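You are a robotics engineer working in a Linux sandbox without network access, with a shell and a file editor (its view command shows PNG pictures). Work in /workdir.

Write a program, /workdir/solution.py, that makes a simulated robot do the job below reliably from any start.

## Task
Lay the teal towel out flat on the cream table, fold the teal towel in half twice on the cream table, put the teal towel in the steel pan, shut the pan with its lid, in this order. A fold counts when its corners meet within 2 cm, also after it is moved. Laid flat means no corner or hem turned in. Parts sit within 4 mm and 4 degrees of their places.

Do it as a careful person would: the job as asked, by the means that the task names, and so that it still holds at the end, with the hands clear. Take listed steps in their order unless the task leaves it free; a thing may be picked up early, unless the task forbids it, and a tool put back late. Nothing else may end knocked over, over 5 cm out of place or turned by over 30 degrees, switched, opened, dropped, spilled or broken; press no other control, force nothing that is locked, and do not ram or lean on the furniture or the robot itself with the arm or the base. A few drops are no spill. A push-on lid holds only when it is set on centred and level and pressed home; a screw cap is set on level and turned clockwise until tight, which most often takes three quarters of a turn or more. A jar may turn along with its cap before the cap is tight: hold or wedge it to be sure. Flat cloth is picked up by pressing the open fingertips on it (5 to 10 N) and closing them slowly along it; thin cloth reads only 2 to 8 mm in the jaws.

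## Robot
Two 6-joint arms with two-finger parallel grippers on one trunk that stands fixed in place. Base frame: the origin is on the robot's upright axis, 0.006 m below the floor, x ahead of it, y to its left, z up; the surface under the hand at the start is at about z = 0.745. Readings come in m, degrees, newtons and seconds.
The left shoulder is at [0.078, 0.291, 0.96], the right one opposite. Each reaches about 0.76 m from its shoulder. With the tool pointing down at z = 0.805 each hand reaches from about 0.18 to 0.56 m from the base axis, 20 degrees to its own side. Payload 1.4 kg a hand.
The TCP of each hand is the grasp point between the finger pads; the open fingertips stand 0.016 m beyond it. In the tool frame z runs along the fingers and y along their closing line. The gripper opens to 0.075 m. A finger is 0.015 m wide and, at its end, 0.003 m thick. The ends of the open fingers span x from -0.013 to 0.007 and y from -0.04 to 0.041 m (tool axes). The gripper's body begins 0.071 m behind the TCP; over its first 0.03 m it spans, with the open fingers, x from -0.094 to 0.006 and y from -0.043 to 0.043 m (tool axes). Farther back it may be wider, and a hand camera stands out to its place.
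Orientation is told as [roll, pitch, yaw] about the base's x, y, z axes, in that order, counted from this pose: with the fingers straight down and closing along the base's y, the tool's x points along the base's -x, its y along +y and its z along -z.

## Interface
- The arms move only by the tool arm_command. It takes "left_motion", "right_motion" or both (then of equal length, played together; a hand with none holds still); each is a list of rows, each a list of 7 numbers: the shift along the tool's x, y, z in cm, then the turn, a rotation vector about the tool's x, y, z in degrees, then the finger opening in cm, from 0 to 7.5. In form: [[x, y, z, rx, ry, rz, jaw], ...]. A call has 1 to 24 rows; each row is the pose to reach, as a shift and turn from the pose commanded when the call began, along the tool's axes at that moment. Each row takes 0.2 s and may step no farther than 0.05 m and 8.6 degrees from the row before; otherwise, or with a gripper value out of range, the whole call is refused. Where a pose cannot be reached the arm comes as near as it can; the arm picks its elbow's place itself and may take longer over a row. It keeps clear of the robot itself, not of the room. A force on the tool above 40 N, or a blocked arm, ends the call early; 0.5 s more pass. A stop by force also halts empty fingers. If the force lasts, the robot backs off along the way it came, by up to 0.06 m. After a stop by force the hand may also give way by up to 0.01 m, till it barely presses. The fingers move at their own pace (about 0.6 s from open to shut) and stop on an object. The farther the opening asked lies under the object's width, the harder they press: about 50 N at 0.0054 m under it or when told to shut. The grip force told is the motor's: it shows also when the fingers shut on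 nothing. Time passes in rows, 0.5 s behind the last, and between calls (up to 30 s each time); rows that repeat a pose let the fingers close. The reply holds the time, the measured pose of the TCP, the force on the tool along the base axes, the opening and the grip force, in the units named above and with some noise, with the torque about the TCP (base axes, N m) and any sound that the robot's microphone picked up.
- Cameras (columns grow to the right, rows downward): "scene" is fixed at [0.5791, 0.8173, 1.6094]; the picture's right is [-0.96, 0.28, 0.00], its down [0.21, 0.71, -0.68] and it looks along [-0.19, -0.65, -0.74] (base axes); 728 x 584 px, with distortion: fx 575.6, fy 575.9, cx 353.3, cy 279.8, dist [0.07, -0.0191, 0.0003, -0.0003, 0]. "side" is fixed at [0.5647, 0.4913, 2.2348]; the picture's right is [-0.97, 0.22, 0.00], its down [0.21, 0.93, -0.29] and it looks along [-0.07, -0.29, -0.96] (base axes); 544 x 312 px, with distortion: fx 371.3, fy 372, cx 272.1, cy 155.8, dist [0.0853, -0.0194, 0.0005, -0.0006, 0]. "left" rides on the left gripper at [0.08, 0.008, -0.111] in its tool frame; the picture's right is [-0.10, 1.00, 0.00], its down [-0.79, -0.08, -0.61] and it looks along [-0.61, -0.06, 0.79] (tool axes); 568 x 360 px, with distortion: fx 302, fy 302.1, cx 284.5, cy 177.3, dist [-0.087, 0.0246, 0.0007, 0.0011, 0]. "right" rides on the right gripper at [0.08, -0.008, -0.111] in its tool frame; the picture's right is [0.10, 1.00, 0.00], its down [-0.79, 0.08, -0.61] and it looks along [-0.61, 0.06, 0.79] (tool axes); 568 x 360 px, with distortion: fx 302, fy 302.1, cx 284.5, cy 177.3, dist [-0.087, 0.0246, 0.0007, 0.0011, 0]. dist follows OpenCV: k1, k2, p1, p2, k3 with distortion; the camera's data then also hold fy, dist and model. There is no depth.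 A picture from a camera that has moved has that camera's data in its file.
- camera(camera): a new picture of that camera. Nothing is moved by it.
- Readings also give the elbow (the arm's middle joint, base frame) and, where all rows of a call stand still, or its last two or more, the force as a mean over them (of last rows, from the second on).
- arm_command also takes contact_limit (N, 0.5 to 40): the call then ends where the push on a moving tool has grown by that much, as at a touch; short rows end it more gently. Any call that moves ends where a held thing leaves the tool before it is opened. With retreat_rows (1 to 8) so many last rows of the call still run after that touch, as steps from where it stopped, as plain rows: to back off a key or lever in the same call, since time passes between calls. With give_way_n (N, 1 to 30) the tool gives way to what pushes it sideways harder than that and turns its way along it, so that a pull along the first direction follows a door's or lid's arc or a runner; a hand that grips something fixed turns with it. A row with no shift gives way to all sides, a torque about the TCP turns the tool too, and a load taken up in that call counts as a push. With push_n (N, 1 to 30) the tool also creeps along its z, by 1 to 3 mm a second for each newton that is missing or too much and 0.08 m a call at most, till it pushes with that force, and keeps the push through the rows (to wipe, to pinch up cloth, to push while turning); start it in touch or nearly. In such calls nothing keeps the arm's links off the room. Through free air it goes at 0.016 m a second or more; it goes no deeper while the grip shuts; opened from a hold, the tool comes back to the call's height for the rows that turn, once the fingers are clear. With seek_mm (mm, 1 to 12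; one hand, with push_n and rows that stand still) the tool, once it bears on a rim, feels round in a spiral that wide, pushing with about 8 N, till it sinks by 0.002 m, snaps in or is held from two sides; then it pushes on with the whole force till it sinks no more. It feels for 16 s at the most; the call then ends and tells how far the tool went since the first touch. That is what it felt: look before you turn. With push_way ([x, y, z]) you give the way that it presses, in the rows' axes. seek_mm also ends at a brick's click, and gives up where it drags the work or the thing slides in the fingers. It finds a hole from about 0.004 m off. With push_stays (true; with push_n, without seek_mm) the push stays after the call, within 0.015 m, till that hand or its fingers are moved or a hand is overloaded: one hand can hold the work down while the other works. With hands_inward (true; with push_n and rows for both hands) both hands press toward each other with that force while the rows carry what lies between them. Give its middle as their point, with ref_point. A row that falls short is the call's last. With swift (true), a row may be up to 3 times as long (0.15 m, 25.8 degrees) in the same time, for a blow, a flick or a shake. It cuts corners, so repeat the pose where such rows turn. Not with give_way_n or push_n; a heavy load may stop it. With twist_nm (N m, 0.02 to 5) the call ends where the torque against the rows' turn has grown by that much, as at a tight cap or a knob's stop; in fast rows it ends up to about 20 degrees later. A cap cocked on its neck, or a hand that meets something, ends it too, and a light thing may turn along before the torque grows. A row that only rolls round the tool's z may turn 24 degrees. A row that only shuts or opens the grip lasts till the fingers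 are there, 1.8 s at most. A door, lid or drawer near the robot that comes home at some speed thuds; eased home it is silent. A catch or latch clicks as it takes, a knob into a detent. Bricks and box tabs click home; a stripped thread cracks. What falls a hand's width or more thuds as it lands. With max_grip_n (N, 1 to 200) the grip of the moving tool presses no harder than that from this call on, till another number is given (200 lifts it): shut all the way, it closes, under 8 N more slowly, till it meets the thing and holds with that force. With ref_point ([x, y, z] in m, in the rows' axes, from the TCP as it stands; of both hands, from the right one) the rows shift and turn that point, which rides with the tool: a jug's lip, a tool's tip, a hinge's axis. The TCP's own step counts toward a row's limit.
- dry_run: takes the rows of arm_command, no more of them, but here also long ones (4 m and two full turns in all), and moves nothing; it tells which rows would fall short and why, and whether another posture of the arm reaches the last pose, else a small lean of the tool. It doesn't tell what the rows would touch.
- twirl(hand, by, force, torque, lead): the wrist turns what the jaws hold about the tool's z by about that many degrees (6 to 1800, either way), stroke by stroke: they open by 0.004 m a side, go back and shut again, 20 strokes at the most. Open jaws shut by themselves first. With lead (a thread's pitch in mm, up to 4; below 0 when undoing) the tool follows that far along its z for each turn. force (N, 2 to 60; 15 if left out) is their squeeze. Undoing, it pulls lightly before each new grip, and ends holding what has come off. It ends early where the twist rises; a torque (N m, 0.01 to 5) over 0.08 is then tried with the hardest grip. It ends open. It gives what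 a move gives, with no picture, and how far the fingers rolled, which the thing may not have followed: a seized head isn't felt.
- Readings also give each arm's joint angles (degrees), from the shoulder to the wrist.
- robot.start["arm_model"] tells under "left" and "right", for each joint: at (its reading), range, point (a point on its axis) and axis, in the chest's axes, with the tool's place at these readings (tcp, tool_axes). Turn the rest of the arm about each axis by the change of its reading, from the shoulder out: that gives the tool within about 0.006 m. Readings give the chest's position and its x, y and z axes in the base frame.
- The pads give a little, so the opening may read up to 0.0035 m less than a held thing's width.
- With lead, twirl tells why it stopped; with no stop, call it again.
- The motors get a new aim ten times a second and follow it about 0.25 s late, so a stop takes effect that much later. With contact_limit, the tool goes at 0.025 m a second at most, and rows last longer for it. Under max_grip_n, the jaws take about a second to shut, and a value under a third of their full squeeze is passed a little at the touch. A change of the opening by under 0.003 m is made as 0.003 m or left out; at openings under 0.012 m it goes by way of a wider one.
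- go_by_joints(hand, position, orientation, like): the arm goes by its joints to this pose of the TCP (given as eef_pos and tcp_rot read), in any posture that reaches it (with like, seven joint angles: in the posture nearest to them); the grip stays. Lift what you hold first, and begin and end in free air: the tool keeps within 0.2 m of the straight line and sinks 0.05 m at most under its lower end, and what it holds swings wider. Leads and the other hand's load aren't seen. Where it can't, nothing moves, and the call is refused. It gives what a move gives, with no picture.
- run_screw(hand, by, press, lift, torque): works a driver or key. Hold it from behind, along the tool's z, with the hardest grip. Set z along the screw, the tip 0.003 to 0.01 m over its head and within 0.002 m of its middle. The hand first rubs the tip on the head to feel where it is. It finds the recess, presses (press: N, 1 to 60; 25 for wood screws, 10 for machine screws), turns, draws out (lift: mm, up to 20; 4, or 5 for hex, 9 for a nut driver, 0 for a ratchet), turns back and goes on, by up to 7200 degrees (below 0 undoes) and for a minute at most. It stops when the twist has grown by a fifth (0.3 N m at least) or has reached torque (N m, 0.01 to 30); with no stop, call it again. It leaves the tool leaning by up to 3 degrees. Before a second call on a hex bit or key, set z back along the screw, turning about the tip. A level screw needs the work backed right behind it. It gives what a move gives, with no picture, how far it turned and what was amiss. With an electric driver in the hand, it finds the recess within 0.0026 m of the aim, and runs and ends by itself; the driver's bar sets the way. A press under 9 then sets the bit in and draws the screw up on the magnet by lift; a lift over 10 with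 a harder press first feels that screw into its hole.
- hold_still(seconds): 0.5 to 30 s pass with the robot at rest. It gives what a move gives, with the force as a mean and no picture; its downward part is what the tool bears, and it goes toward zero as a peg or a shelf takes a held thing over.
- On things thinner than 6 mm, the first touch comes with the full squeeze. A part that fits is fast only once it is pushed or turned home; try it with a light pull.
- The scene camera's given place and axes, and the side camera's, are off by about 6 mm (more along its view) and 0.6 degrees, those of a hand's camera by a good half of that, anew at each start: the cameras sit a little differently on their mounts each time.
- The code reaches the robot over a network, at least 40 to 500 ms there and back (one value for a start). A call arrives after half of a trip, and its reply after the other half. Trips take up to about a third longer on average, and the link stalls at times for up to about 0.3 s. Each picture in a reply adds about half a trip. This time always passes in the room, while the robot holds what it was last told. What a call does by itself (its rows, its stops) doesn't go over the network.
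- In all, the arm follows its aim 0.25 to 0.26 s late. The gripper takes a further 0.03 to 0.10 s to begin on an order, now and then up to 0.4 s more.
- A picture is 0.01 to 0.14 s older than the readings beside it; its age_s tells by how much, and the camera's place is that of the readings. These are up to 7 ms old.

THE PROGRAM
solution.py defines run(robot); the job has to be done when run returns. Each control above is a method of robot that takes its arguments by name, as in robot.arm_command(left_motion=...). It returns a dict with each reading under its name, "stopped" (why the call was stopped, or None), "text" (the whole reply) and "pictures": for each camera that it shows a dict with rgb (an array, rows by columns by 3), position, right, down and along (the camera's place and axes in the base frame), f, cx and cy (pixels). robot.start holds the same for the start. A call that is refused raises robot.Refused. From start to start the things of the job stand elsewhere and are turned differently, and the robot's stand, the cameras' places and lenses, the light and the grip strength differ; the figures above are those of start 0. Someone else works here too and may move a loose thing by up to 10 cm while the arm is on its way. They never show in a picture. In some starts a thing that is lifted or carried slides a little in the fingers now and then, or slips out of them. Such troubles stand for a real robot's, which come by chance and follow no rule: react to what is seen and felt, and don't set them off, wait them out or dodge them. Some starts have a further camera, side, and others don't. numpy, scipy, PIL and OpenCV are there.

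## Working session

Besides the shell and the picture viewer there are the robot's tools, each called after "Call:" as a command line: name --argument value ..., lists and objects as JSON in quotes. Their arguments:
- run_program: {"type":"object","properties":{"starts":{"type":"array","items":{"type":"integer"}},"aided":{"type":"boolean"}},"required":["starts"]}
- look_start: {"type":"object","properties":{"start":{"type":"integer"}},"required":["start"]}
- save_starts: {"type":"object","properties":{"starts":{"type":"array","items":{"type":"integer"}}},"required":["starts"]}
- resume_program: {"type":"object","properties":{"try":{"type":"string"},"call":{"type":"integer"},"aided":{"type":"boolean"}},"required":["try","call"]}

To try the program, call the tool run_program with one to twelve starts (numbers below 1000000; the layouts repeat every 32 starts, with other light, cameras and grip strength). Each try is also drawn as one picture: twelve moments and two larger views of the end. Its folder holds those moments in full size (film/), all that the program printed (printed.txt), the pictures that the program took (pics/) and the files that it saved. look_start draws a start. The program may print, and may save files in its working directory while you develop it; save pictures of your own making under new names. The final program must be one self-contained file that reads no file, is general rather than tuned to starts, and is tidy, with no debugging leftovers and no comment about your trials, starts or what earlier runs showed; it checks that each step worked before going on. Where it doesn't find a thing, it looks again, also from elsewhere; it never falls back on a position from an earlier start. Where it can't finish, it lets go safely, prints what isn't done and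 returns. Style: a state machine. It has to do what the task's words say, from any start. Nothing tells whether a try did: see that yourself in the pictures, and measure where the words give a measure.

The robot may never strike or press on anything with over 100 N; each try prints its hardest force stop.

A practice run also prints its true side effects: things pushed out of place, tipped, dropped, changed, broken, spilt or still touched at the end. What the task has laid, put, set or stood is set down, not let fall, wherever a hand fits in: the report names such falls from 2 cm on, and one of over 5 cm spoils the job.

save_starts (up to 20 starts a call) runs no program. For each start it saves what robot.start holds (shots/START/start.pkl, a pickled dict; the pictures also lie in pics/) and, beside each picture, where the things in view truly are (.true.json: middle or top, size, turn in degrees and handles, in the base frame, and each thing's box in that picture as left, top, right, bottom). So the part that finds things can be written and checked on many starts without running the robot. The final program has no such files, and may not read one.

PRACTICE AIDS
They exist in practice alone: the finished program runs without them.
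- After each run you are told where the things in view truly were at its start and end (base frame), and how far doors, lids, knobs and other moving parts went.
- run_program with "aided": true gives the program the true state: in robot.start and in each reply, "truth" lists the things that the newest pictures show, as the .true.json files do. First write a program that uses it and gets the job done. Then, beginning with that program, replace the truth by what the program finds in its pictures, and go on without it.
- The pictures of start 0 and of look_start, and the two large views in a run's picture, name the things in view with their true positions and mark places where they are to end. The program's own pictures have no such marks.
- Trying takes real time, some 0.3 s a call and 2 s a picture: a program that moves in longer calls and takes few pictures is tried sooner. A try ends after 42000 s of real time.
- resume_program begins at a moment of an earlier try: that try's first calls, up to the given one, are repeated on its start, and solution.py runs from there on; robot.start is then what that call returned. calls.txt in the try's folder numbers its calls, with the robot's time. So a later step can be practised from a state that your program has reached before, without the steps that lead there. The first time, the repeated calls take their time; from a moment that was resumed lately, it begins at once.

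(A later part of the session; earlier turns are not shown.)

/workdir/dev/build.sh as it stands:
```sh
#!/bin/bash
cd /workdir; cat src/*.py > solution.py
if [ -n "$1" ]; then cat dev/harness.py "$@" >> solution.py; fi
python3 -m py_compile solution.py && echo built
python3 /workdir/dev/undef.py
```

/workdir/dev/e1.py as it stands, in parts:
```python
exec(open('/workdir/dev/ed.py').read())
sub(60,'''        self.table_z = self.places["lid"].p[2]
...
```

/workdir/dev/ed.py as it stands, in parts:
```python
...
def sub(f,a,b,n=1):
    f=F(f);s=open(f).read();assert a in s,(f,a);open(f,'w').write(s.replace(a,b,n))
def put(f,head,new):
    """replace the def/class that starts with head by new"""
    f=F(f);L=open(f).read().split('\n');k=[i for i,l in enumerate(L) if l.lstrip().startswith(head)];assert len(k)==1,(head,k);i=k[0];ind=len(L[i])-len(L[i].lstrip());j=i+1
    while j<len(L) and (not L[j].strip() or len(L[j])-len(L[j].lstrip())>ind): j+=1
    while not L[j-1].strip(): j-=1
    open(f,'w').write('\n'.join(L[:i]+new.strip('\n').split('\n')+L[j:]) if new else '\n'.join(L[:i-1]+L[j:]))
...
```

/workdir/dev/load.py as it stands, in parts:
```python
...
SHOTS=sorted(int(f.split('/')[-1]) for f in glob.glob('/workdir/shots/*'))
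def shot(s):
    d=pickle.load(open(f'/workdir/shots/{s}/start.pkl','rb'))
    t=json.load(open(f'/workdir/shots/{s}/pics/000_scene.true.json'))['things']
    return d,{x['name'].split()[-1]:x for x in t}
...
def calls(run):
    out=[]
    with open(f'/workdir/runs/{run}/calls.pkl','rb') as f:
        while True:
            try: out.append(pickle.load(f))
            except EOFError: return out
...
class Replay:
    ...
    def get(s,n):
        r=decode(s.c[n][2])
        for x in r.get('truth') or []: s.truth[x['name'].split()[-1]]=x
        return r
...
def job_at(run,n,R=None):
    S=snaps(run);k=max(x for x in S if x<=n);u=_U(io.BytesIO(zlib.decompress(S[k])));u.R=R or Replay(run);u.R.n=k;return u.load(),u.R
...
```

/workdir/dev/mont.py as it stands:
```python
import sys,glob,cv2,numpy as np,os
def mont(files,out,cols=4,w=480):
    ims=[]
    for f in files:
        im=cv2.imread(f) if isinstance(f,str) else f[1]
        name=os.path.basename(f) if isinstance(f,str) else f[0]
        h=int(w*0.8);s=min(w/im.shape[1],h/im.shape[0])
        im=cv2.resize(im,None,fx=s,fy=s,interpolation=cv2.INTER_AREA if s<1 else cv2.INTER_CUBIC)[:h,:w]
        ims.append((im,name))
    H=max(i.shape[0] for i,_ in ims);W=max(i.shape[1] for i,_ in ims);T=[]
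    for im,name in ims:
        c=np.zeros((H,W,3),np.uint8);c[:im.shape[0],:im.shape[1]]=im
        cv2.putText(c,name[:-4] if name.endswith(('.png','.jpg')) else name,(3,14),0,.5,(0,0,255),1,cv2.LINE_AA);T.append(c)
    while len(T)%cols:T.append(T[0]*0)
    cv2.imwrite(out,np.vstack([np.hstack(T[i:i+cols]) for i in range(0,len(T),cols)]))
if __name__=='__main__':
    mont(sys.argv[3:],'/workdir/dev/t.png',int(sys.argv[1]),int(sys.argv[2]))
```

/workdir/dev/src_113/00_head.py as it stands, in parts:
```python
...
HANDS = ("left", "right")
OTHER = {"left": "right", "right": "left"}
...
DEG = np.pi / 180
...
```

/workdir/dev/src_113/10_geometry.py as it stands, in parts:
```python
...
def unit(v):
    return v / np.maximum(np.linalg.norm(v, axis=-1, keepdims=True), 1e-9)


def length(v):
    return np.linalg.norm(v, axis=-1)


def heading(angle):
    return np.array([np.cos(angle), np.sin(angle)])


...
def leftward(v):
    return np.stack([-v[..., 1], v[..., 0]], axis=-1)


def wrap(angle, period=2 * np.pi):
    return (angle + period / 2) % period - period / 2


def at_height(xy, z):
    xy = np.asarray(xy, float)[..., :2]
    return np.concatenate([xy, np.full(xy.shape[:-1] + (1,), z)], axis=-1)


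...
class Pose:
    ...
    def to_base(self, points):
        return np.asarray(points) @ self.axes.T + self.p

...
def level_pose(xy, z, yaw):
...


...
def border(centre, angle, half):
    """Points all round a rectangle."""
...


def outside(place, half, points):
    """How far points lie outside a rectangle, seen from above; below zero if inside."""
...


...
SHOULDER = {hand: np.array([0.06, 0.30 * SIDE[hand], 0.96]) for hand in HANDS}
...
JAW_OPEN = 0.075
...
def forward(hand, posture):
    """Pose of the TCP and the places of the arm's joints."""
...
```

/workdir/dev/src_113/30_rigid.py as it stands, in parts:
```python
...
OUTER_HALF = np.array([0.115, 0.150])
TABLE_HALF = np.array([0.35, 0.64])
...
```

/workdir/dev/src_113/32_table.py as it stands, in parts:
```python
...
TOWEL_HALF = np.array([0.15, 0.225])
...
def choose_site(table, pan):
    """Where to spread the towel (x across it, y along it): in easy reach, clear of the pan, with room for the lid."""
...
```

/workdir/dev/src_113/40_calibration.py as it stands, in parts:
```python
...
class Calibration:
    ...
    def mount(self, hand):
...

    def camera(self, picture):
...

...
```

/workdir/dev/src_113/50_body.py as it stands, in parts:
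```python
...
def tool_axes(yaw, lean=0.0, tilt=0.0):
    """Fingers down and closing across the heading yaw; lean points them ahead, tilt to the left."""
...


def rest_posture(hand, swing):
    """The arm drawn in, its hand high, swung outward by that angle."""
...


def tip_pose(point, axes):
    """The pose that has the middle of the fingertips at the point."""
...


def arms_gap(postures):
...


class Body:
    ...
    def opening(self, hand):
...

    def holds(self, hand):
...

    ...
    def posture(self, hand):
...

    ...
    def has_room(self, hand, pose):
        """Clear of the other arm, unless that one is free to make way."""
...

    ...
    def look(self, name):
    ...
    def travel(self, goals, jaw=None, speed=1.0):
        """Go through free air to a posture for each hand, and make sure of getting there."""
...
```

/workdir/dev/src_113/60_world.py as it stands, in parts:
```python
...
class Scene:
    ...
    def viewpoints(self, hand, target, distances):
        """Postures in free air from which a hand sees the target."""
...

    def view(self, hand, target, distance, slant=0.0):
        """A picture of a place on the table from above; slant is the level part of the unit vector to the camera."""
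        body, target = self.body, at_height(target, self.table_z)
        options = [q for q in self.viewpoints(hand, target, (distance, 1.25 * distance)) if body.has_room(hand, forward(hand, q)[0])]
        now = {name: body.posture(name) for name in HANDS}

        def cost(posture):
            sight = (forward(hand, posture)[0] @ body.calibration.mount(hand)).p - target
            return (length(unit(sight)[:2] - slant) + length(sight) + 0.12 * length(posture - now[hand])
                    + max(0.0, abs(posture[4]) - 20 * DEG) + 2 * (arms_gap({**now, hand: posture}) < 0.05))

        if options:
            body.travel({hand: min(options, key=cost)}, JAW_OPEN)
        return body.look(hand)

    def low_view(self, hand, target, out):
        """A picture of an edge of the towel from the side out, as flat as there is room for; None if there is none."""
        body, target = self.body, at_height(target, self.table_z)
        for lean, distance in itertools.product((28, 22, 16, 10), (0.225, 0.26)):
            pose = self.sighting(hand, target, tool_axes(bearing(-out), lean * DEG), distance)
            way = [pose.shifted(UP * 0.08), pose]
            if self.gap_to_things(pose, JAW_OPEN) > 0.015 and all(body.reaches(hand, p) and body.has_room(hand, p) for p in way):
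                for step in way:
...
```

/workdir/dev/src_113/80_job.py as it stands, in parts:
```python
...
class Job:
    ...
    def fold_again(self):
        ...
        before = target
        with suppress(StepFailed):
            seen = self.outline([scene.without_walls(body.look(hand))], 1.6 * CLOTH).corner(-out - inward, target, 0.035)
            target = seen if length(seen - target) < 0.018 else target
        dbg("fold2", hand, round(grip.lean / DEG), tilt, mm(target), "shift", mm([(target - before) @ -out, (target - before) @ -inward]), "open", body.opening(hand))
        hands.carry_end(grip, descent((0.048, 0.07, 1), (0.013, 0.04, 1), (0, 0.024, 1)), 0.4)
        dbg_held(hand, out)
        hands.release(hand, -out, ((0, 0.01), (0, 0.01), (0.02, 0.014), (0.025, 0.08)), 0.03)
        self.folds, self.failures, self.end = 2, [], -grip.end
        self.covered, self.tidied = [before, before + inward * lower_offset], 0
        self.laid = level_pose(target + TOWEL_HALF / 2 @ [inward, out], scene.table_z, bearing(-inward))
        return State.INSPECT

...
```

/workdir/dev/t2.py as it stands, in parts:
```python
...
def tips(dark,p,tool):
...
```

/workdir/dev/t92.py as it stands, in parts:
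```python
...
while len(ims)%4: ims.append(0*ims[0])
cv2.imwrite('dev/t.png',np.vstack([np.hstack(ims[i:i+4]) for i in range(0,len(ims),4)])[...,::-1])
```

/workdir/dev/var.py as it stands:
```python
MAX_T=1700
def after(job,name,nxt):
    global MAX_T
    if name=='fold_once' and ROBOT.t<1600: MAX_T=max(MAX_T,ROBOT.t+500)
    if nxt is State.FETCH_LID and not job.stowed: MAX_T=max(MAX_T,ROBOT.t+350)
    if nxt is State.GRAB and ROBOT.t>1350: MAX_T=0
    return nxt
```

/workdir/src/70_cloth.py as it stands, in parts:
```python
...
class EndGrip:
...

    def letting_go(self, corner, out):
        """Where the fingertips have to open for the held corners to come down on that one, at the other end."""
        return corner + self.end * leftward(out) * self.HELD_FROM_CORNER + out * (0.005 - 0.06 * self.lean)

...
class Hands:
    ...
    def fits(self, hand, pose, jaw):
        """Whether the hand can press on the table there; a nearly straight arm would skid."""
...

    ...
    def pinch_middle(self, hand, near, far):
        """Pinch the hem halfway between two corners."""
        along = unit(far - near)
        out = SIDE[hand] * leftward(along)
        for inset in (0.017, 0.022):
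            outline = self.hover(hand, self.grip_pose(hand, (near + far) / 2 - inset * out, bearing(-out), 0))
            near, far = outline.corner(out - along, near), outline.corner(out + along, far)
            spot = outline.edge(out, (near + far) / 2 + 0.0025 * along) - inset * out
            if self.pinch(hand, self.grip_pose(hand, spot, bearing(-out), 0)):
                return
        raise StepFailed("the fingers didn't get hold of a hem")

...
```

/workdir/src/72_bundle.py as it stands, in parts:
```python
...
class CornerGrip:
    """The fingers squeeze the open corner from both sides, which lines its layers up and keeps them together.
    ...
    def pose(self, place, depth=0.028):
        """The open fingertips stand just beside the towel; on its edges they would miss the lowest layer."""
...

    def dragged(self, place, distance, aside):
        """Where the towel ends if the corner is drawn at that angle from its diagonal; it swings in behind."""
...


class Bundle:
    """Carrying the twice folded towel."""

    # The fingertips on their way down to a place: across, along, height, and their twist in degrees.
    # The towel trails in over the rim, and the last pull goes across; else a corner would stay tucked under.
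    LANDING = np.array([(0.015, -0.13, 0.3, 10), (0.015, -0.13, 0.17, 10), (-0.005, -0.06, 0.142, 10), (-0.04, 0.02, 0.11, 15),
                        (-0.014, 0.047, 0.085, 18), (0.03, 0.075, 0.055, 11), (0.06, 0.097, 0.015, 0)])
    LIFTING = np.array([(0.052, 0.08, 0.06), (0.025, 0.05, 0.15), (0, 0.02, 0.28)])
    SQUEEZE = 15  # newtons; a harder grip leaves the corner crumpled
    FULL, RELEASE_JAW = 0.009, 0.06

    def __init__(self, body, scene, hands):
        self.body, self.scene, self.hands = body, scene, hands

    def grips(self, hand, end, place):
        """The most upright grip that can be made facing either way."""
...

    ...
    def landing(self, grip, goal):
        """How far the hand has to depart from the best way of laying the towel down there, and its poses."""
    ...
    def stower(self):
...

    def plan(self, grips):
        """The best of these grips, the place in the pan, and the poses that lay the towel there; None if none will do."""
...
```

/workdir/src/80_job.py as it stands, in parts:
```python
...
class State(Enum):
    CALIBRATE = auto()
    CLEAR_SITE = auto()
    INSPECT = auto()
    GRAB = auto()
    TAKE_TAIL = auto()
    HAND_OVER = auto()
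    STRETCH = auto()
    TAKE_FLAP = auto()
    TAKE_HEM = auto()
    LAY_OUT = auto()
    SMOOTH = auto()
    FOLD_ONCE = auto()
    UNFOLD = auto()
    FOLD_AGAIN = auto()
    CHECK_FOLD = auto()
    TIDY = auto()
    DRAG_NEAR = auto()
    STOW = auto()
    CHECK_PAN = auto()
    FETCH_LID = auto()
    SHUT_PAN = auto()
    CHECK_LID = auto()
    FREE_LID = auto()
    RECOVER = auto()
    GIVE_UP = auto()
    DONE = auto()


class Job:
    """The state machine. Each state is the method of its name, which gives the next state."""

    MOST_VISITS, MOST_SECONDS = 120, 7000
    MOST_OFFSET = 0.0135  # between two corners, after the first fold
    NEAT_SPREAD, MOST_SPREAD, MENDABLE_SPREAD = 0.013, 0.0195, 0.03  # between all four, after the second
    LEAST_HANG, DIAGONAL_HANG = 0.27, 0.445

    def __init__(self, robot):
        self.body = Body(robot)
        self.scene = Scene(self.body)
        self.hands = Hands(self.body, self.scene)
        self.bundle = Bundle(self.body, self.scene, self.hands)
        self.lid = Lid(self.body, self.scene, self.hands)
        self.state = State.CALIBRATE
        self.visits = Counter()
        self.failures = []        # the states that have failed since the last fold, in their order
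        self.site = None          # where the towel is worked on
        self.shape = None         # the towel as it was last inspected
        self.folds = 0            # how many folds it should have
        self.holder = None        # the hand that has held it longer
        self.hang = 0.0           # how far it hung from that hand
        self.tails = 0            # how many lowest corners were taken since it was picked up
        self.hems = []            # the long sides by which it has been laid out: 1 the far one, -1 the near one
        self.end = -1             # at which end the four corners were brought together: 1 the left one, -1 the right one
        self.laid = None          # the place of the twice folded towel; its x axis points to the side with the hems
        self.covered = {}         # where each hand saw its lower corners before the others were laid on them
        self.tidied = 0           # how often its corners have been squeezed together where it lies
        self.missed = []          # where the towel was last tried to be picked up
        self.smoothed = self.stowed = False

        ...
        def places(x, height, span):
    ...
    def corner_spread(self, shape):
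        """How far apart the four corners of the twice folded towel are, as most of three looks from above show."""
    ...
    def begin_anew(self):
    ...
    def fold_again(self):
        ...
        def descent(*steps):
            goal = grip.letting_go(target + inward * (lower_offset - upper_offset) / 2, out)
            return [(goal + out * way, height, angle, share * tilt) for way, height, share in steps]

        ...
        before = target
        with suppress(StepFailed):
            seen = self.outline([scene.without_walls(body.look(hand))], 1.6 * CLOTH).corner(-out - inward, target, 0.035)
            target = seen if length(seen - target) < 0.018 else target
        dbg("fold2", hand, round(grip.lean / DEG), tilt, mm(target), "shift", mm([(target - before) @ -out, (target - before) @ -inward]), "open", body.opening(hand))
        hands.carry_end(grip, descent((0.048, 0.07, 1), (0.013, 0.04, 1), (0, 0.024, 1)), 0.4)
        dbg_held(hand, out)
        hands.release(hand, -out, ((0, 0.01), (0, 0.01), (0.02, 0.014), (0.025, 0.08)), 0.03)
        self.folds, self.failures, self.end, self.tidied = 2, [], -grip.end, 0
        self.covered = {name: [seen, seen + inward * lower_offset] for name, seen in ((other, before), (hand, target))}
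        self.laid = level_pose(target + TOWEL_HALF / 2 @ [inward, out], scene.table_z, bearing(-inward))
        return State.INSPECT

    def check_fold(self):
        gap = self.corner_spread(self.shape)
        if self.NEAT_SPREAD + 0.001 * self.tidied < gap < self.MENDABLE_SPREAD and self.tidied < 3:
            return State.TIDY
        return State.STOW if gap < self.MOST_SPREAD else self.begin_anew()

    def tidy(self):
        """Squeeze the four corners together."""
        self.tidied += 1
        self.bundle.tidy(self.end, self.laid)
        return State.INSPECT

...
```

```bash
cd /workdir && cp -r src dev/src_115 && python3 - <<'E'
exec(open('dev/ed.py').read())
put(70,'def letting_go(','''
    def letting_go(self, corner, out, opening):
        """Where the fingertips have to open for the held corners to come down on that one, at the other end.

        The wider the fingers stand, the more cloth is between them.
        """
        return corner + self.end * leftward(out) * self.HELD_FROM_CORNER + out * (9 * (min(opening, 0.005) - 0.0037) - 0.03 * self.lean)
''')
sub(80,"(lower_offset - upper_offset) / 2, out)","(lower_offset - upper_offset) / 2, out, body.opening(hand))")
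sub(70,"(near + far) / 2 + 0.0025 * along","(near + far) / 2 + 0.005 * along")
sub(72,"(-0.014, 0.047, 0.085, 18), (0.03, 0.075, 0.055, 11), (0.06, 0.097, 0.015, 0)","(-0.014, 0.045, 0.085, 18), (0.03, 0.071, 0.055, 11), (0.06, 0.092, 0.015, 0)")
put(72,'def tidy(','')
put(80,'def tidy(','')
sub(80,"    TIDY = auto()\n","")
sub(80,"""    MOST_OFFSET = 0.0135  # between two corners, after the first fold
    NEAT_SPREAD, MOST_SPREAD, MENDABLE_SPREAD = 0.013, 0.0195, 0.03  # between all four, after the second
""","""    MOST_OFFSET, MOST_SPREAD = 0.0135, 0.0195  # between corners, after the first and after the second fold
""")
sub(80,"        self.tidied = 0           # how often its corners have been squeezed together where it lies\n","")
sub(80,"self.folds, self.failures, self.end, self.tidied = 2, [], -grip.end, 0","self.folds, self.failures, self.end = 2, [], -grip.end")
put(80,'def check_fold(','''
    def check_fold(self):
        return State.STOW if self.corner_spread(self.shape) < self.MOST_SPREAD else self.begin_anew()
''')
put(60,'def view(','''
    def view(self, hand, target, distance, slant=0.0):
        """A picture of a place on the table from above; slant is the level part of the unit vector to the camera."""
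        body, target, other = self.body, at_height(target, self.table_z), OTHER[hand]
        options = [q for q in self.viewpoints(hand, target, (distance, 1.25 * distance)) if body.has_room(hand, forward(hand, q)[0])]
        now = {name: body.posture(name) for name in HANDS}

        def crowded(posture):
            return arms_gap({**now, hand: posture}) < 0.05

        def cost(posture):
            sight = (forward(hand, posture)[0] @ body.calibration.mount(hand)).p - target
            return (length(unit(sight)[:2] - slant) + length(sight) + 0.12 * length(posture - now[hand])
                    + max(0.0, abs(posture[4]) - 20 * DEG) + (2 if body.holds(other) else 0.25) * crowded(posture))

        if options:
            best = min(options, key=cost)
            if crowded(best) and not body.holds(other):
                body.travel({other: rest_posture(other, 15 * DEG)})
            body.travel({hand: best}, JAW_OPEN)
        return body.look(hand)
''')
E
cat src/32_table.py; cat dev/harness.py | head -50 | cut -c1-200; grep -v locate runs/115_start85/log.txt | head -30 | cut -c1-200; grep -B2 -A3 "plan_drag" runs/115_start78/log.txt | head -8 | cut -c1-200;  grep " 316 shape\| 317 shape" runs/115_start78/log.txt | cut -c1-260
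```

```text
# ---------------------------------------------------------------- finding the table and a place to work

TOWEL_HALF = np.array([0.15, 0.225])


def table_votes(picture, points, places):
    """For each point: 1 if the picture shows the table's colour there, -1 if another, 0 if it can't tell."""
    covered = cv2.dilate(picture.hidden | picture.towel, disc(4))
    pixels = picture.project(points)
    for name, place in places.items():
        corners = place.to_base(np.vstack([box_corners(box) for box in SOLIDS[name]]))
        if picture.camera.from_base(corners)[:, 2].min() > 0.05:
            cv2.fillConvexPoly(covered, cv2.convexHull(picture.project(corners).astype(np.int32)), 1)
    seen = sample(covered, pixels, 1.0) == 0
    beside = seen & (np.min([outside(place, OUTER_HALF, points) for place in places.values()], axis=0) < 0.06)
    if beside.sum() < 20:
        return np.zeros(seen.shape)
    colour = np.log(sample(picture.smooth, pixels) + 4)
    colour -= np.percentile(colour[beside], 70, axis=0)
    return seen * np.where((colour.mean(axis=-1) > -0.7) & (np.ptp(colour, axis=-1) < 0.12), 1.0, -1.0)


def find_table(pictures, places):
    """The rectangle that covers most of the table's colour; far off, where a wall may look alike, it counts little."""
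    z = places["lid"].p[2]
    grid = plan_grid((0.4, 0), 0, 1.0, 0.0125)
    votes = np.clip(sum(table_votes(picture, at_height(grid, z), places) for picture in pictures), -2, 2)
    votes[(votes < 0) & np.all(np.abs(grid) < DECK[1, :2] + 0.03, axis=-1)] = 0
    middle = (places["lid"].p + places["pan"].p) / 2
    behind = (grid - middle[:2]) @ leftward(unit(places["pan"].p - middle)) > 0.1
    cells, weights = grid[votes != 0], (votes * np.where(behind & (votes > 0), 0.02, 1))[votes != 0]
    cell, best = 0.005, (-np.inf, None)
    for angle in bearing(places["lid"].p - middle) + np.arange(-140, -40) * DEG:
        frame = level_pose(middle, z, angle)
        counts, steps, _ = np.histogram2d(*frame.from_base(at_height(cells, z))[:, :2].T,
                                          np.arange(-1.2, 1.2, cell), weights=weights)
        _, top, _, (column, row) = cv2.minMaxLoc(cv2.blur(counts, (2 * TABLE_HALF[::-1] / cell).round().astype(int).tolist()))
        if top > best[0]:
            best = (top, level_pose(frame.to_base([steps[row], steps[column], 0]), z, angle))
    return best[1]


def choose_site(table, pan):
    """Where to spread the towel (x across it, y along it): in easy reach, clear of the pan, with room for the lid."""
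    centres = plan_grid((0.45, 0.05), 0, 0.3, 0.01)[:, 24:42].reshape(-1, 2)
    best = (np.inf, None)
    for yaw in np.arange(-40, 41, 5) * DEG:
        rim = centres[:, None] + np.vstack([border((0, 0), yaw, TOWEL_HALF), border((0, 0), yaw, TOWEL_HALF / 2)[::4]])
        to_pan, to_edge = outside(pan, OUTER_HALF, rim).min(axis=1), -outside(table, TABLE_HALF, rim).max(axis=1)
        to_lid = TABLE_HALF[1] - 2 * OUTER_HALF[0] - table.from_base(at_height(rim, 0))[..., 1].max(axis=1)
        lacks = [(10, 0.03 - to_pan), (1, 0.06 - to_pan), (10, 0.015 - to_edge), (2, 0.04 - to_edge),
                 (4, 0.03 - to_lid), (0.7, 0.08 - to_lid), (5, 0.265 - rim[..., 0].min(axis=1)),
                 (0.3, centres[:, 0] - 0.42), (0.3, np.abs(centres[:, 1] - 0.02))]
        for hand in HANDS:
            hem = centres + SIDE[hand] * TOWEL_HALF[1] * leftward(heading(yaw))
            lacks.append((2, length(hem - SHOULDER[hand][:2]) - 0.43))
        cost = sum(weight * np.maximum(lack, 0) for weight, lack in lacks) + 0.2 * abs(yaw)
        if cost.min() < best[0]:
            best = (cost.min(), level_pose(centres[cost.argmin()], table.p[2], yaw))
    return best[1]


# ======== development harness (not part of the final program)
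import pickle as _pk, sys as _sys, time as _time, traceback as _tb
np.set_printoptions(precision=3, suppress=True, linewidth=220)
TRUTH = {}
class Logged:
    def __init__(s, robot):
        s.r = robot; s.start = robot.start; s.Refused = robot.Refused; s.n = 0; s.t = 0
        s.f = open('calls.pkl', 'wb'); s.keep('start', {}, robot.start)
    def keep(s, name, kw, r):
        for x in r.get('truth') or []: TRUTH[x['name'].split()[-1]] = x
        s.t = r.get('t', s.t)
        c = dict(r); c['pictures'] = {k: dict(v, rgb=cv2.imencode('.png', v['rgb'])[1]) for k, v in r.get('pictures', {}).items()}
        _pk.dump((name, kw, c), s.f); s.f.flush()
        if r.get('stopped') and 'as was asked' not in r['stopped'] and not ('push_n' in kw and 'left the tool' in r['stopped']): print('   STOP', s.n, r['stopped'].split(';')[0][11:100])
        for k in r:
            if any(w in k for w in ('sound', 'short', 'heard', 'note')): print('   NOTE', s.n, k, r[k])
    def __getattr__(s, name):
        def call(**kw):
            s.n += 1; r = getattr(s.r, name)(**kw); s.keep(name, kw, r); return r
        return call
def logged(fn):
    def go(robot):
        global ROBOT
        out = _sys.stdout; _sys.stdout = open('log.txt', 'w', buffering=1); t0 = _time.time()
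        try:
            ROBOT = Logged(robot); fn(ROBOT)
        except Exception:
            _tb.print_exc(file=_sys.stdout); out.write(_tb.format_exc()[-300:])
        finally:
            print('real', round(_time.time() - t0), 'cpu', round(_time.process_time())); _sys.stdout = out
    return go
0 t0 CALIBRATE 
     26 lid err [3, -1, 0] -0.6 pan err [-2, 1, 0] -0.0 table err [-4, 10, 0] -0.5
26 t52 CLEAR_SITE 
     41 site [500, -250] 20 lid gap -33
41 t81 CLEAR_SITE 
     56 site [500, -250] 20 lid gap 19
56 t104 CLEAR_SITE 
     71 site [500, -250] 20 lid gap 19
71 t127 CLEAR_SITE 
     86 site [500, -250] 20 lid gap 19
86 t150 CLEAR_SITE 
     101 site [500, -250] 20 lid gap 18
101 t173 CLEAR_SITE 
   STOP 112 row 7 (left hand): the held thing left the tool
   FAILED at 112 guide:1469 < swing:1882 < set_down:1897 < shift:1905 < clear_site:2176
CLEAR_SITE: something slipped out of the fingers
112 t190 RECOVER [0.0]
118 t202 CLEAR_SITE 
     133 site [500, -250] 20 lid gap 19
133 t224 CLEAR_SITE 
     148 site [500, -250] 20 lid gap 18
148 t247 CLEAR_SITE 
     163 site [500, -250] 20 lid gap 18
163 t270 CLEAR_SITE 
     178 site [500, -250] 20 lid gap 17
178 t292 CLEAR_SITE 
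     193 site [500, -250] 20 lid gap 17
193 t316 CLEAR_SITE 
     208 site [500, -250] 20 lid gap 17
208 t339 CLEAR_SITE 
     329 locate right True 0.94 moved 2 pan err [1, -2, 0] 0.1
329 t563 DRAG_NEAR 
   FAILED at 329 plan_drag:1674 < drag_near:2454
DRAG_NEAR: the folded towel lies out of reach
329 t563 RECOVER 
335 t578 INSPECT 
--
     351 locate right True 0.98 moved 3 pan err [1, -2, 0] 0.0
```

```bash
cd /workdir && cat > dev/t102.py <<'E'
exec(open('/workdir/dev/load.py').read())
for s in SHOTS:
    d,t=shot(s)
    if 'table' not in t: print(s,list(t));continue
    T=t['table'];c=T.get('top') or T['centre']
    if abs(wrap(T['yaw']+90,180))>16 or abs(c[1])>.2: print(s,s%32,'table',np.round(c[:2],2),round(T['yaw']+90),*[(k,np.round(t[k]['centre'][:2],2).tolist()) for k in ('towel','pan','lid') if k in t],'hands',*[np.round(d[h+'_eef_pos'],2) for h in HANDS])
print(len(SHOTS))
E
python3 dev/t102.py
```

```text
9 9 table [ 0.39 -0.29] -48 ('towel', [0.3, -0.24]) ('pan', [0.1, -0.55]) ('lid', [0.61, 0.03]) hands [0.32 0.35 0.95] [ 0.4  -0.3   0.95]
25 25 table [0.47 0.34] 14 ('towel', [0.34, 0.31]) ('pan', [0.47, -0.05]) ('lid', [0.35, 0.72]) hands [0.09 0.65 0.97] [ 0.32 -0.35  0.96]
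47 ['towel', 'pan', 'lid']
52 20 table [ 0.4  -0.28] -31 ('towel', [0.31, -0.22]) ('pan', [0.25, -0.56]) ('lid', [0.52, 0.06]) hands [0.32 0.35 0.97] [ 0.27 -0.38  1.03]
73 9 table [ 0.39 -0.29] -48 ('towel', [0.3, -0.24]) ('pan', [0.1, -0.55]) ('lid', [0.61, 0.03]) hands [0.25 0.31 0.88] [ 0.24 -0.31  0.87]
89 25 table [0.47 0.34] 14 ('towel', [0.34, 0.31]) ('pan', [0.47, -0.05]) ('lid', [0.35, 0.72]) hands [0.09 0.64 0.97] [ 0.32 -0.35  0.97]
105 9 table [ 0.39 -0.29] -48 ('towel', [0.3, -0.24]) ('pan', [0.1, -0.55]) ('lid', [0.61, 0.03]) hands [0.25 0.31 0.88] [ 0.24 -0.31  0.87]
137 9 table [ 0.39 -0.29] -48 ('towel', [0.3, -0.24]) ('pan', [0.1, -0.55]) ('lid', [0.61, 0.03]) hands [0.32 0.35 0.95] [ 0.4  -0.3   0.95]
185 25 table [0.47 0.34] 14 ('towel', [0.34, 0.31]) ('pan', [0.47, -0.05]) ('lid', [0.35, 0.72]) hands [0.16 0.54 1.01] [ 0.32 -0.35  0.96]
74
```

Call:
save_starts --starts '[200,201,202,203,204,205,206,207,208,209,210,211,212,213,214,215,216,217,218,219]'

```text
shots/200: start.pkl, pics/000_scene.true.json, pics/000_right.true.json, pics/000_left.true.json, pics/000_side.true.json
shots/201: start.pkl, pics/000_scene.true.json, pics/000_right.true.json, pics/000_left.true.json, pics/000_side.true.json
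shots/202: start.pkl, pics/000_scene.true.json, pics/000_right.true.json, pics/000_left.true.json, pics/000_side.true.json
shots/203: start.pkl, pics/000_scene.true.json, pics/000_right.true.json, pics/000_left.true.json, pics/000_side.true.json
shots/204: start.pkl, pics/000_scene.true.json, pics/000_right.true.json, pics/000_left.true.json, pics/000_side.true.json
shots/205: start.pkl, pics/000_scene.true.json, pics/000_right.true.json, pics/000_left.true.json, pics/000_side.true.json
shots/206: start.pkl, pics/000_scene.true.json, pics/000_right.true.json, pics/000_left.true.json, pics/000_side.true.json
shots/207: start.pkl, pics/000_scene.true.json, pics/000_right.true.json, pics/000_left.true.json, pics/000_side.true.json
shots/208: start.pkl, pics/000_scene.true.json, pics/000_right.true.json, pics/000_left.true.json, pics/000_side.true.json
shots/209: start.pkl, pics/000_scene.true.json, pics/000_right.true.json, pics/000_left.true.json, pics/000_side.true.json
shots/210: start.pkl, pics/000_scene.true.json, pics/000_right.true.json, pics/000_left.true.json, pics/000_side.true.json
shots/211: start.pkl, pics/000_scene.true.json, pics/000_right.true.json, pics/000_left.true.json, pics/000_side.true.json
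shots/212: start.pkl, pics/000_scene.true.json, pics/000_right.true.json, pics/000_left.true.json, pics/000_side.true.json
shots/213: start.pkl, pics/000_scene.true.json, pics/000_right.true.json, pics/000_left.true.json, pics/000_side.true.json
shots/214: start.pkl, pics/000_scene.true.json, pics/000_right.true.json, pics/000_left.true.json, pics/000_side.true.json
shots/215: start.pkl, pics/000_scene.true.json, pics/000_right.true.json, pics/000_left.true.json, pics/000_side.true.json
shots/216: start.pkl, pics/000_scene.true.json, pics/000_right.true.json, pics/000_left.true.json, pics/000_side.true.json
shots/217: start.pkl, pics/000_scene.true.json, pics/000_right.true.json, pics/000_left.true.json, pics/000_side.true.json
shots/218: start.pkl, pics/000_scene.true.json, pics/000_right.true.json, pics/000_left.true.json, pics/000_side.true.json
shots/219: start.pkl, pics/000_scene.true.json, pics/000_right.true.json, pics/000_left.true.json, pics/000_side.true.json
```

Call:
save_starts --starts '[220,221,222,223,224,225,226,227,228,229,230,231,244,245,276,277,308,309,340,341]'

```text
shots/220: start.pkl, pics/000_scene.true.json, pics/000_right.true.json, pics/000_left.true.json, pics/000_side.true.json
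shots/221: start.pkl, pics/000_scene.true.json, pics/000_right.true.json, pics/000_left.true.json, pics/000_side.true.json
shots/222: start.pkl, pics/000_scene.true.json, pics/000_right.true.json, pics/000_left.true.json, pics/000_side.true.json
shots/223: start.pkl, pics/000_scene.true.json, pics/000_right.true.json, pics/000_left.true.json, pics/000_side.true.json
shots/224: start.pkl, pics/000_scene.true.json, pics/000_right.true.json, pics/000_left.true.json, pics/000_side.true.json
shots/225: start.pkl, pics/000_scene.true.json, pics/000_right.true.json, pics/000_left.true.json, pics/000_side.true.json
shots/226: start.pkl, pics/000_scene.true.json, pics/000_right.true.json, pics/000_left.true.json, pics/000_side.true.json
shots/227: start.pkl, pics/000_scene.true.json, pics/000_right.true.json, pics/000_left.true.json, pics/000_side.true.json
shots/228: start.pkl, pics/000_scene.true.json, pics/000_right.true.json, pics/000_left.true.json, pics/000_side.true.json
shots/229: start.pkl, pics/000_scene.true.json, pics/000_right.true.json, pics/000_left.true.json, pics/000_side.true.json
shots/230: start.pkl, pics/000_scene.true.json, pics/000_right.true.json, pics/000_left.true.json, pics/000_side.true.json
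shots/231: start.pkl, pics/000_scene.true.json, pics/000_right.true.json, pics/000_left.true.json, pics/000_side.true.json
shots/244: start.pkl, pics/000_scene.true.json, pics/000_right.true.json, pics/000_left.true.json, pics/000_side.true.json
shots/245: start.pkl, pics/000_scene.true.json, pics/000_right.true.json, pics/000_left.true.json, pics/000_side.true.json
shots/276: start.pkl, pics/000_scene.true.json, pics/000_right.true.json, pics/000_left.true.json, pics/000_side.true.json
shots/277: start.pkl, pics/000_scene.true.json, pics/000_right.true.json, pics/000_left.true.json, pics/000_side.true.json
shots/308: start.pkl, pics/000_scene.true.json, pics/000_right.true.json, pics/000_left.true.json, pics/000_side.true.json
shots/309: start.pkl, pics/000_scene.true.json, pics/000_right.true.json, pics/000_left.true.json, pics/000_side.true.json
shots/340: start.pkl, pics/000_scene.true.json, pics/000_right.true.json, pics/000_left.true.json, pics/000_side.true.json
shots/341: start.pkl, pics/000_scene.true.json, pics/000_right.true.json, pics/000_left.true.json, pics/000_side.true.json
```

```bash
cd /workdir && python3 dev/t102.py | tail -n +10; dev/build.sh dev/var.py dev/job.py
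```

```text
205 13 table [0.46 0.19] 32 ('towel', [0.35, 0.22]) ('pan', [0.64, -0.09]) ('lid', [0.21, 0.46]) hands [0.3  0.26 0.96] [ 0.3  -0.39  0.96]
207 ['towel', 'pan', 'lid']
209 ['towel', 'pan', 'lid']
212 20 table [ 0.4  -0.28] -31 ('towel', [0.31, -0.22]) ('pan', [0.25, -0.56]) ('lid', [0.52, 0.06]) hands [0.32 0.35 0.97] [ 0.27 -0.4   0.97]
213 21 table [ 0.44 -0.41] -48 ('towel', [0.38, -0.33]) ('pan', [0.12, -0.65]) ('lid', [0.65, -0.11]) hands [0.32 0.35 0.96] [ 0.09 -0.56  1.01]
277 21 table [ 0.44 -0.41] -48 ('towel', [0.38, -0.33]) ('pan', [0.12, -0.65]) ('lid', [0.65, -0.11]) hands [0.32 0.35 0.96] [ 0.08 -0.56  1.02]
309 21 table [ 0.44 -0.41] -48 ('towel', [0.38, -0.33]) ('pan', [0.12, -0.65]) ('lid', [0.65, -0.11]) hands [0.31 0.35 0.96] [ 0.09 -0.65  0.96]
114
built
undefined set() set() unused {'VARIANT'}
```

```bash
cd /workdir
cat > dev/t103.py <<'E'
exec(open('/workdir/dev/load.py').read())
c=calls('115_start73');print(c[0][2]['left_joint angles'],c[0][2]['left_tcp_rot'],c[0][2]['right_joint angles']);print(c[1][2]['text'][:700]);print(len(c[1][1]['left_motion']))
job,R=job_at('115_start78',329);B=job.bundle;pan=job.scene.places['pan'];print(pan.p,pan.yaw/DEG,job.laid.p,job.laid.yaw/DEG,job.end,B.stower())
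for e in (-1,1):
  for f in (1,-1):
    for l in (0,15): print(e,f,l,[round(B.landing(CornerGrip('right',e,f,l),level_pose(pan.p,pan.p[2],pan.yaw+h))[0],0) for h in (0,np.pi)])
print(list(B.grips('right',job.end,job.laid)),list(B.grips('left',job.end,job.laid)))
R=Replay('115_start85')
for n in (26,41,56,71,86):
    job,R=job_at('115_start85',n,R);R.get(n-1);L=job.scene.places['lid'];print(n,L.p,L.yaw/DEG,R.truth['lid']['centre'],R.truth['lid']['yaw'])
E
python3 dev/t103.py; grep -v locate runs/115_start89/log.txt | grep -E "site|FAILED|hang" | cut -c1-150 | head -24
```

```text
[-0.3, -51.2, 0.0, 163.4, 27.9, 89.8, -15.1] [12.1, -38.4, -19.0] [-0.1, -51.8, 0.0, 164.2, 29.1, 90.6, -15.3]
t: 1.0
left_eef_pos: [0.2453, 0.3123, 0.877]
left_tcp_rot: [12.1, -38.3, -18.9]
left_wrist_force: [0.4, 0.9, 0.2]
left_torque: [0.03, 0.02, 0.02]
left_opening: 0.0751
left_gripper_force: 0.2
left_joint angles: [-0.4, -51.1, 0.0, 163.4, 27.9, 89.8, -15.1]
left_elbow: [-0.1259, 0.299, 1.126]
left hand out of reach, approached as far as the arm can: row 1 (row 1: the arm would meet the robot's body; short by 0.02 m and 7.0 degrees)
right_eef_pos: [0.2376, -0.3139, 0.8705]
right_tcp_rot: [-12.4, -36.5, 19.2]
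right_wrist_force: [-1.1, -0.4, -1.9]
right_torque: [0.02, -0.08, 0.04]
right_opening: 0.0751
right_gripper_force: 0.0
right_joint angles: [-0.1, -51.8, 0.0, 164.2, 29.3, 90.6, -15.4]
right_
10
[ 0.67  -0.335  0.746] 59.07800167931882 [0.393 0.212 0.746] -4.5739212036132875 -1 right
-1 1 0 [np.float64(57.0), inf]
-1 1 15 [np.float64(60.0), inf]
-1 -1 0 [inf, np.float64(6.0)]
-1 -1 15 [inf, np.float64(36.0)]
1 1 0 [inf, np.float64(59.0)]
1 1 15 [inf, np.float64(61.0)]
1 -1 0 [np.float64(12.0), inf]
1 -1 15 [np.float64(33.0), inf]
[] [CornerGrip(hand='left', end=-1, facing=1, lean=0)]
26 [ 0.651 -0.108  0.738] 58.42819248097594 [0.648, -0.107, 0.758] 59.0
41 [0.62  0.05  0.738] 50.82266800172108 [0.615, 0.047, 0.758] 51.0
56 [0.65  0.11  0.738] 43.32158430548 [0.636, 0.106, 0.758] 43.0
71 [0.65  0.11  0.738] 42.98793022316127 [0.631, 0.11, 0.758] 43.0
86 [0.65  0.11  0.738] 43.24465779669945 [0.636, 0.113, 0.758] 44.0
     40 site [400, 340] 0 lid gap 114
     42 site [400, 340] 0 lid gap 105
     69 hang 340 [-58, 82, 366]
     97 hang 465 [44, 19, 474]
     125 hang 455 [-71, 13, 494]
   FAILED at 132 grip_pose:1383 < pinch_tip:1520 < pinch_lone_tip:1530 < take_tail:2263
     142 site [400, 340] 0 lid gap 105
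     167 hang 435 [-37, -30, 457]
     193 hang 475 [24, 58, 430]
   FAILED at 226 grip_pose:1383 < pinch_tip:1520 < pinch_lone_tip:1530 < take_tail:2263
     236 site [410, 340] 0 lid gap 108
     261 hang 330 [22, 82, 327]
     289 hang 445 [73, 57, 462]
     317 hang 435 [-23, 76, 445]
   FAILED at 326 grip_pose:1383 < pinch_tip:1523 < pinch_lone_tip:1530 < take_tail:2263
     336 site [410, 340] 0 lid gap 108
     361 hang 405 [-10, 64, 415]
     389 hang 430 [-28, -69, 469]
   FAILED at 422 grip_pose:1383 < pinch_tip:1520 < take_flap:2317
     433 site [410, 340] 0 lid gap 108
     459 hang 410 [-41, 78, 426]
   FAILED at 470 corner:629 < tip:643 < pinch_tip:1520 < pinch_lone_tip:1530 < take_tail:2268
     478 site [410, 340] 0 lid gap 108
     504 hang 330 [-38, 43, 377]
```

```bash
cd /workdir && cat > dev/t104.py <<'E'
exec(open('/workdir/dev/load.py').read())
job,R=job_at('115_start78',329);B,H,S=job.bundle,job.hands,job.scene
grip=list(B.grips('left',job.end,job.laid))[0]
for a in (-60,-45,-30,-15,0):
    o=[]
    for d in np.arange(.05,.3,.04):
        goal=grip.dragged(job.laid,d,a*DEG);rim=border(goal.p,goal.yaw,TOWEL_HALF/2)
        o.append(f"e{-outside(S.table,TABLE_HALF,rim).max()*1e3:.0f}"+'F'*bool(H.fits('left',grip.pose(goal),JAW_OPEN))+'P'*bool(B.plan(B.grips('right',job.end,goal))))
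    print(a,*o)
far=level_pose((3,3),.74,0);S.places=dict(lid=far,pan=far)
for rel in (0,20,40,60,90):
    o=[]
    for lean in (0,12,24,32,40,48):
        ok=[r for r in np.arange(.08,.7,.01) if H.fits('right',tip_pose(at_height(SHOULDER['right'][:2]+r*heading(.0),S.table_z),tool_axes(rel*DEG,lean*DEG)),.045)]
        o.append(f"{lean}:{min(ok):.2f}-{max(ok):.2f}" if ok else '-')
    print(rel,*o)
for y in (-.3,-.1,.1,.2): print(y,[ (lambda ok:round(min(ok),2) if ok else None)([x for x in np.arange(.15,.5,.01) if any(H.fits('right',tip_pose([x,y,S.table_z],tool_axes(yaw*DEG,l*DEG)),.045) for l in range(-32,41,8))]) for yaw in (0,45,90)])
ims=[]
for s in (9,205,52,213,25):
    d,t=shot(s);T=t['table'];table=level_pose(np.array(T.get('top') or T['centre']),.74,(T['yaw']+90)*DEG);pan=level_pose(np.array(t['pan']['centre']),.74,t['pan']['yaw']*DEG);lid=level_pose(np.array(t['lid']['centre']),.74,t['lid']['yaw']*DEG);site=choose_site(table,pan)
    im=np.full((400,600,3),255,np.uint8);px=lambda p:np.round(np.c_[300-300*p[:,1],340-300*p[:,0]]).astype(np.int32)
    for P,Hf,c in ((table,TABLE_HALF,(0,0,0)),(pan,OUTER_HALF,(120,120,120)),(lid,OUTER_HALF,(255,100,0)),(site,TOWEL_HALF,(0,160,0)),(level_pose((.04,0),0,0),np.array([.122,.452]),(0,0,255))): cv2.polylines(im,[px(P.to_base(at_height(np.array([(1,1),(1,-1),(-1,-1),(-1,1)])*Hf,0)))],True,c)
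    for h in HANDS:
        for r in (.47,.58): cv2.circle(im,tuple(px(SHOULDER[h][None])[0].tolist()),int(300*r),(200,160,200))
    cv2.putText(im,f"{s} {np.round(site.p[:2],2)} {site.yaw/DEG:.0f}",(5,15),0,.5,(0,0,0));ims.append(im)
ims.append(ims[0]*0);cv2.imwrite('dev/t.png',np.vstack([np.hstack(ims[:3]),np.hstack(ims[3:])]))
E
python3 dev/t104.py
```

```text
-60 e15FP e-0FP e-15FP e-29FP e-44FP e-59P e-75P
-45 e24F e16FP e8FP e0P e-8P e-16P e-25P
-30 e35F e35FP e36P e36P e36P e35P e35P
-15 e47F e56 e65P e74P e83P e91P e100P
0 e58F e76 e94 e112 e130 e148P e166P
0 0:0.23-0.46 12:0.26-0.52 24:0.28-0.57 32:0.29-0.61 40:0.30-0.64 48:0.32-0.67
20 0:0.23-0.47 12:0.25-0.52 24:0.27-0.57 32:0.28-0.60 40:0.29-0.63 48:0.30-0.66
40 0:0.21-0.47 12:0.23-0.51 24:0.25-0.55 32:0.25-0.58 40:0.26-0.61 48:0.26-0.63
60 0:0.19-0.48 12:0.20-0.51 24:0.21-0.54 32:0.22-0.55 40:0.22-0.56 48:0.22-0.58
90 0:0.19-0.50 12:0.19-0.50 24:0.19-0.50 32:0.19-0.49 40:0.24-0.49 48:0.34-0.48
-0.3 [np.float64(0.21), np.float64(0.21), np.float64(0.25)]
-0.1 [np.float64(0.21), np.float64(0.21), np.float64(0.25)]
0.1 [np.float64(0.23), np.float64(0.27), np.float64(0.25)]
0.2 [None, np.float64(0.3), np.float64(0.25)]
```

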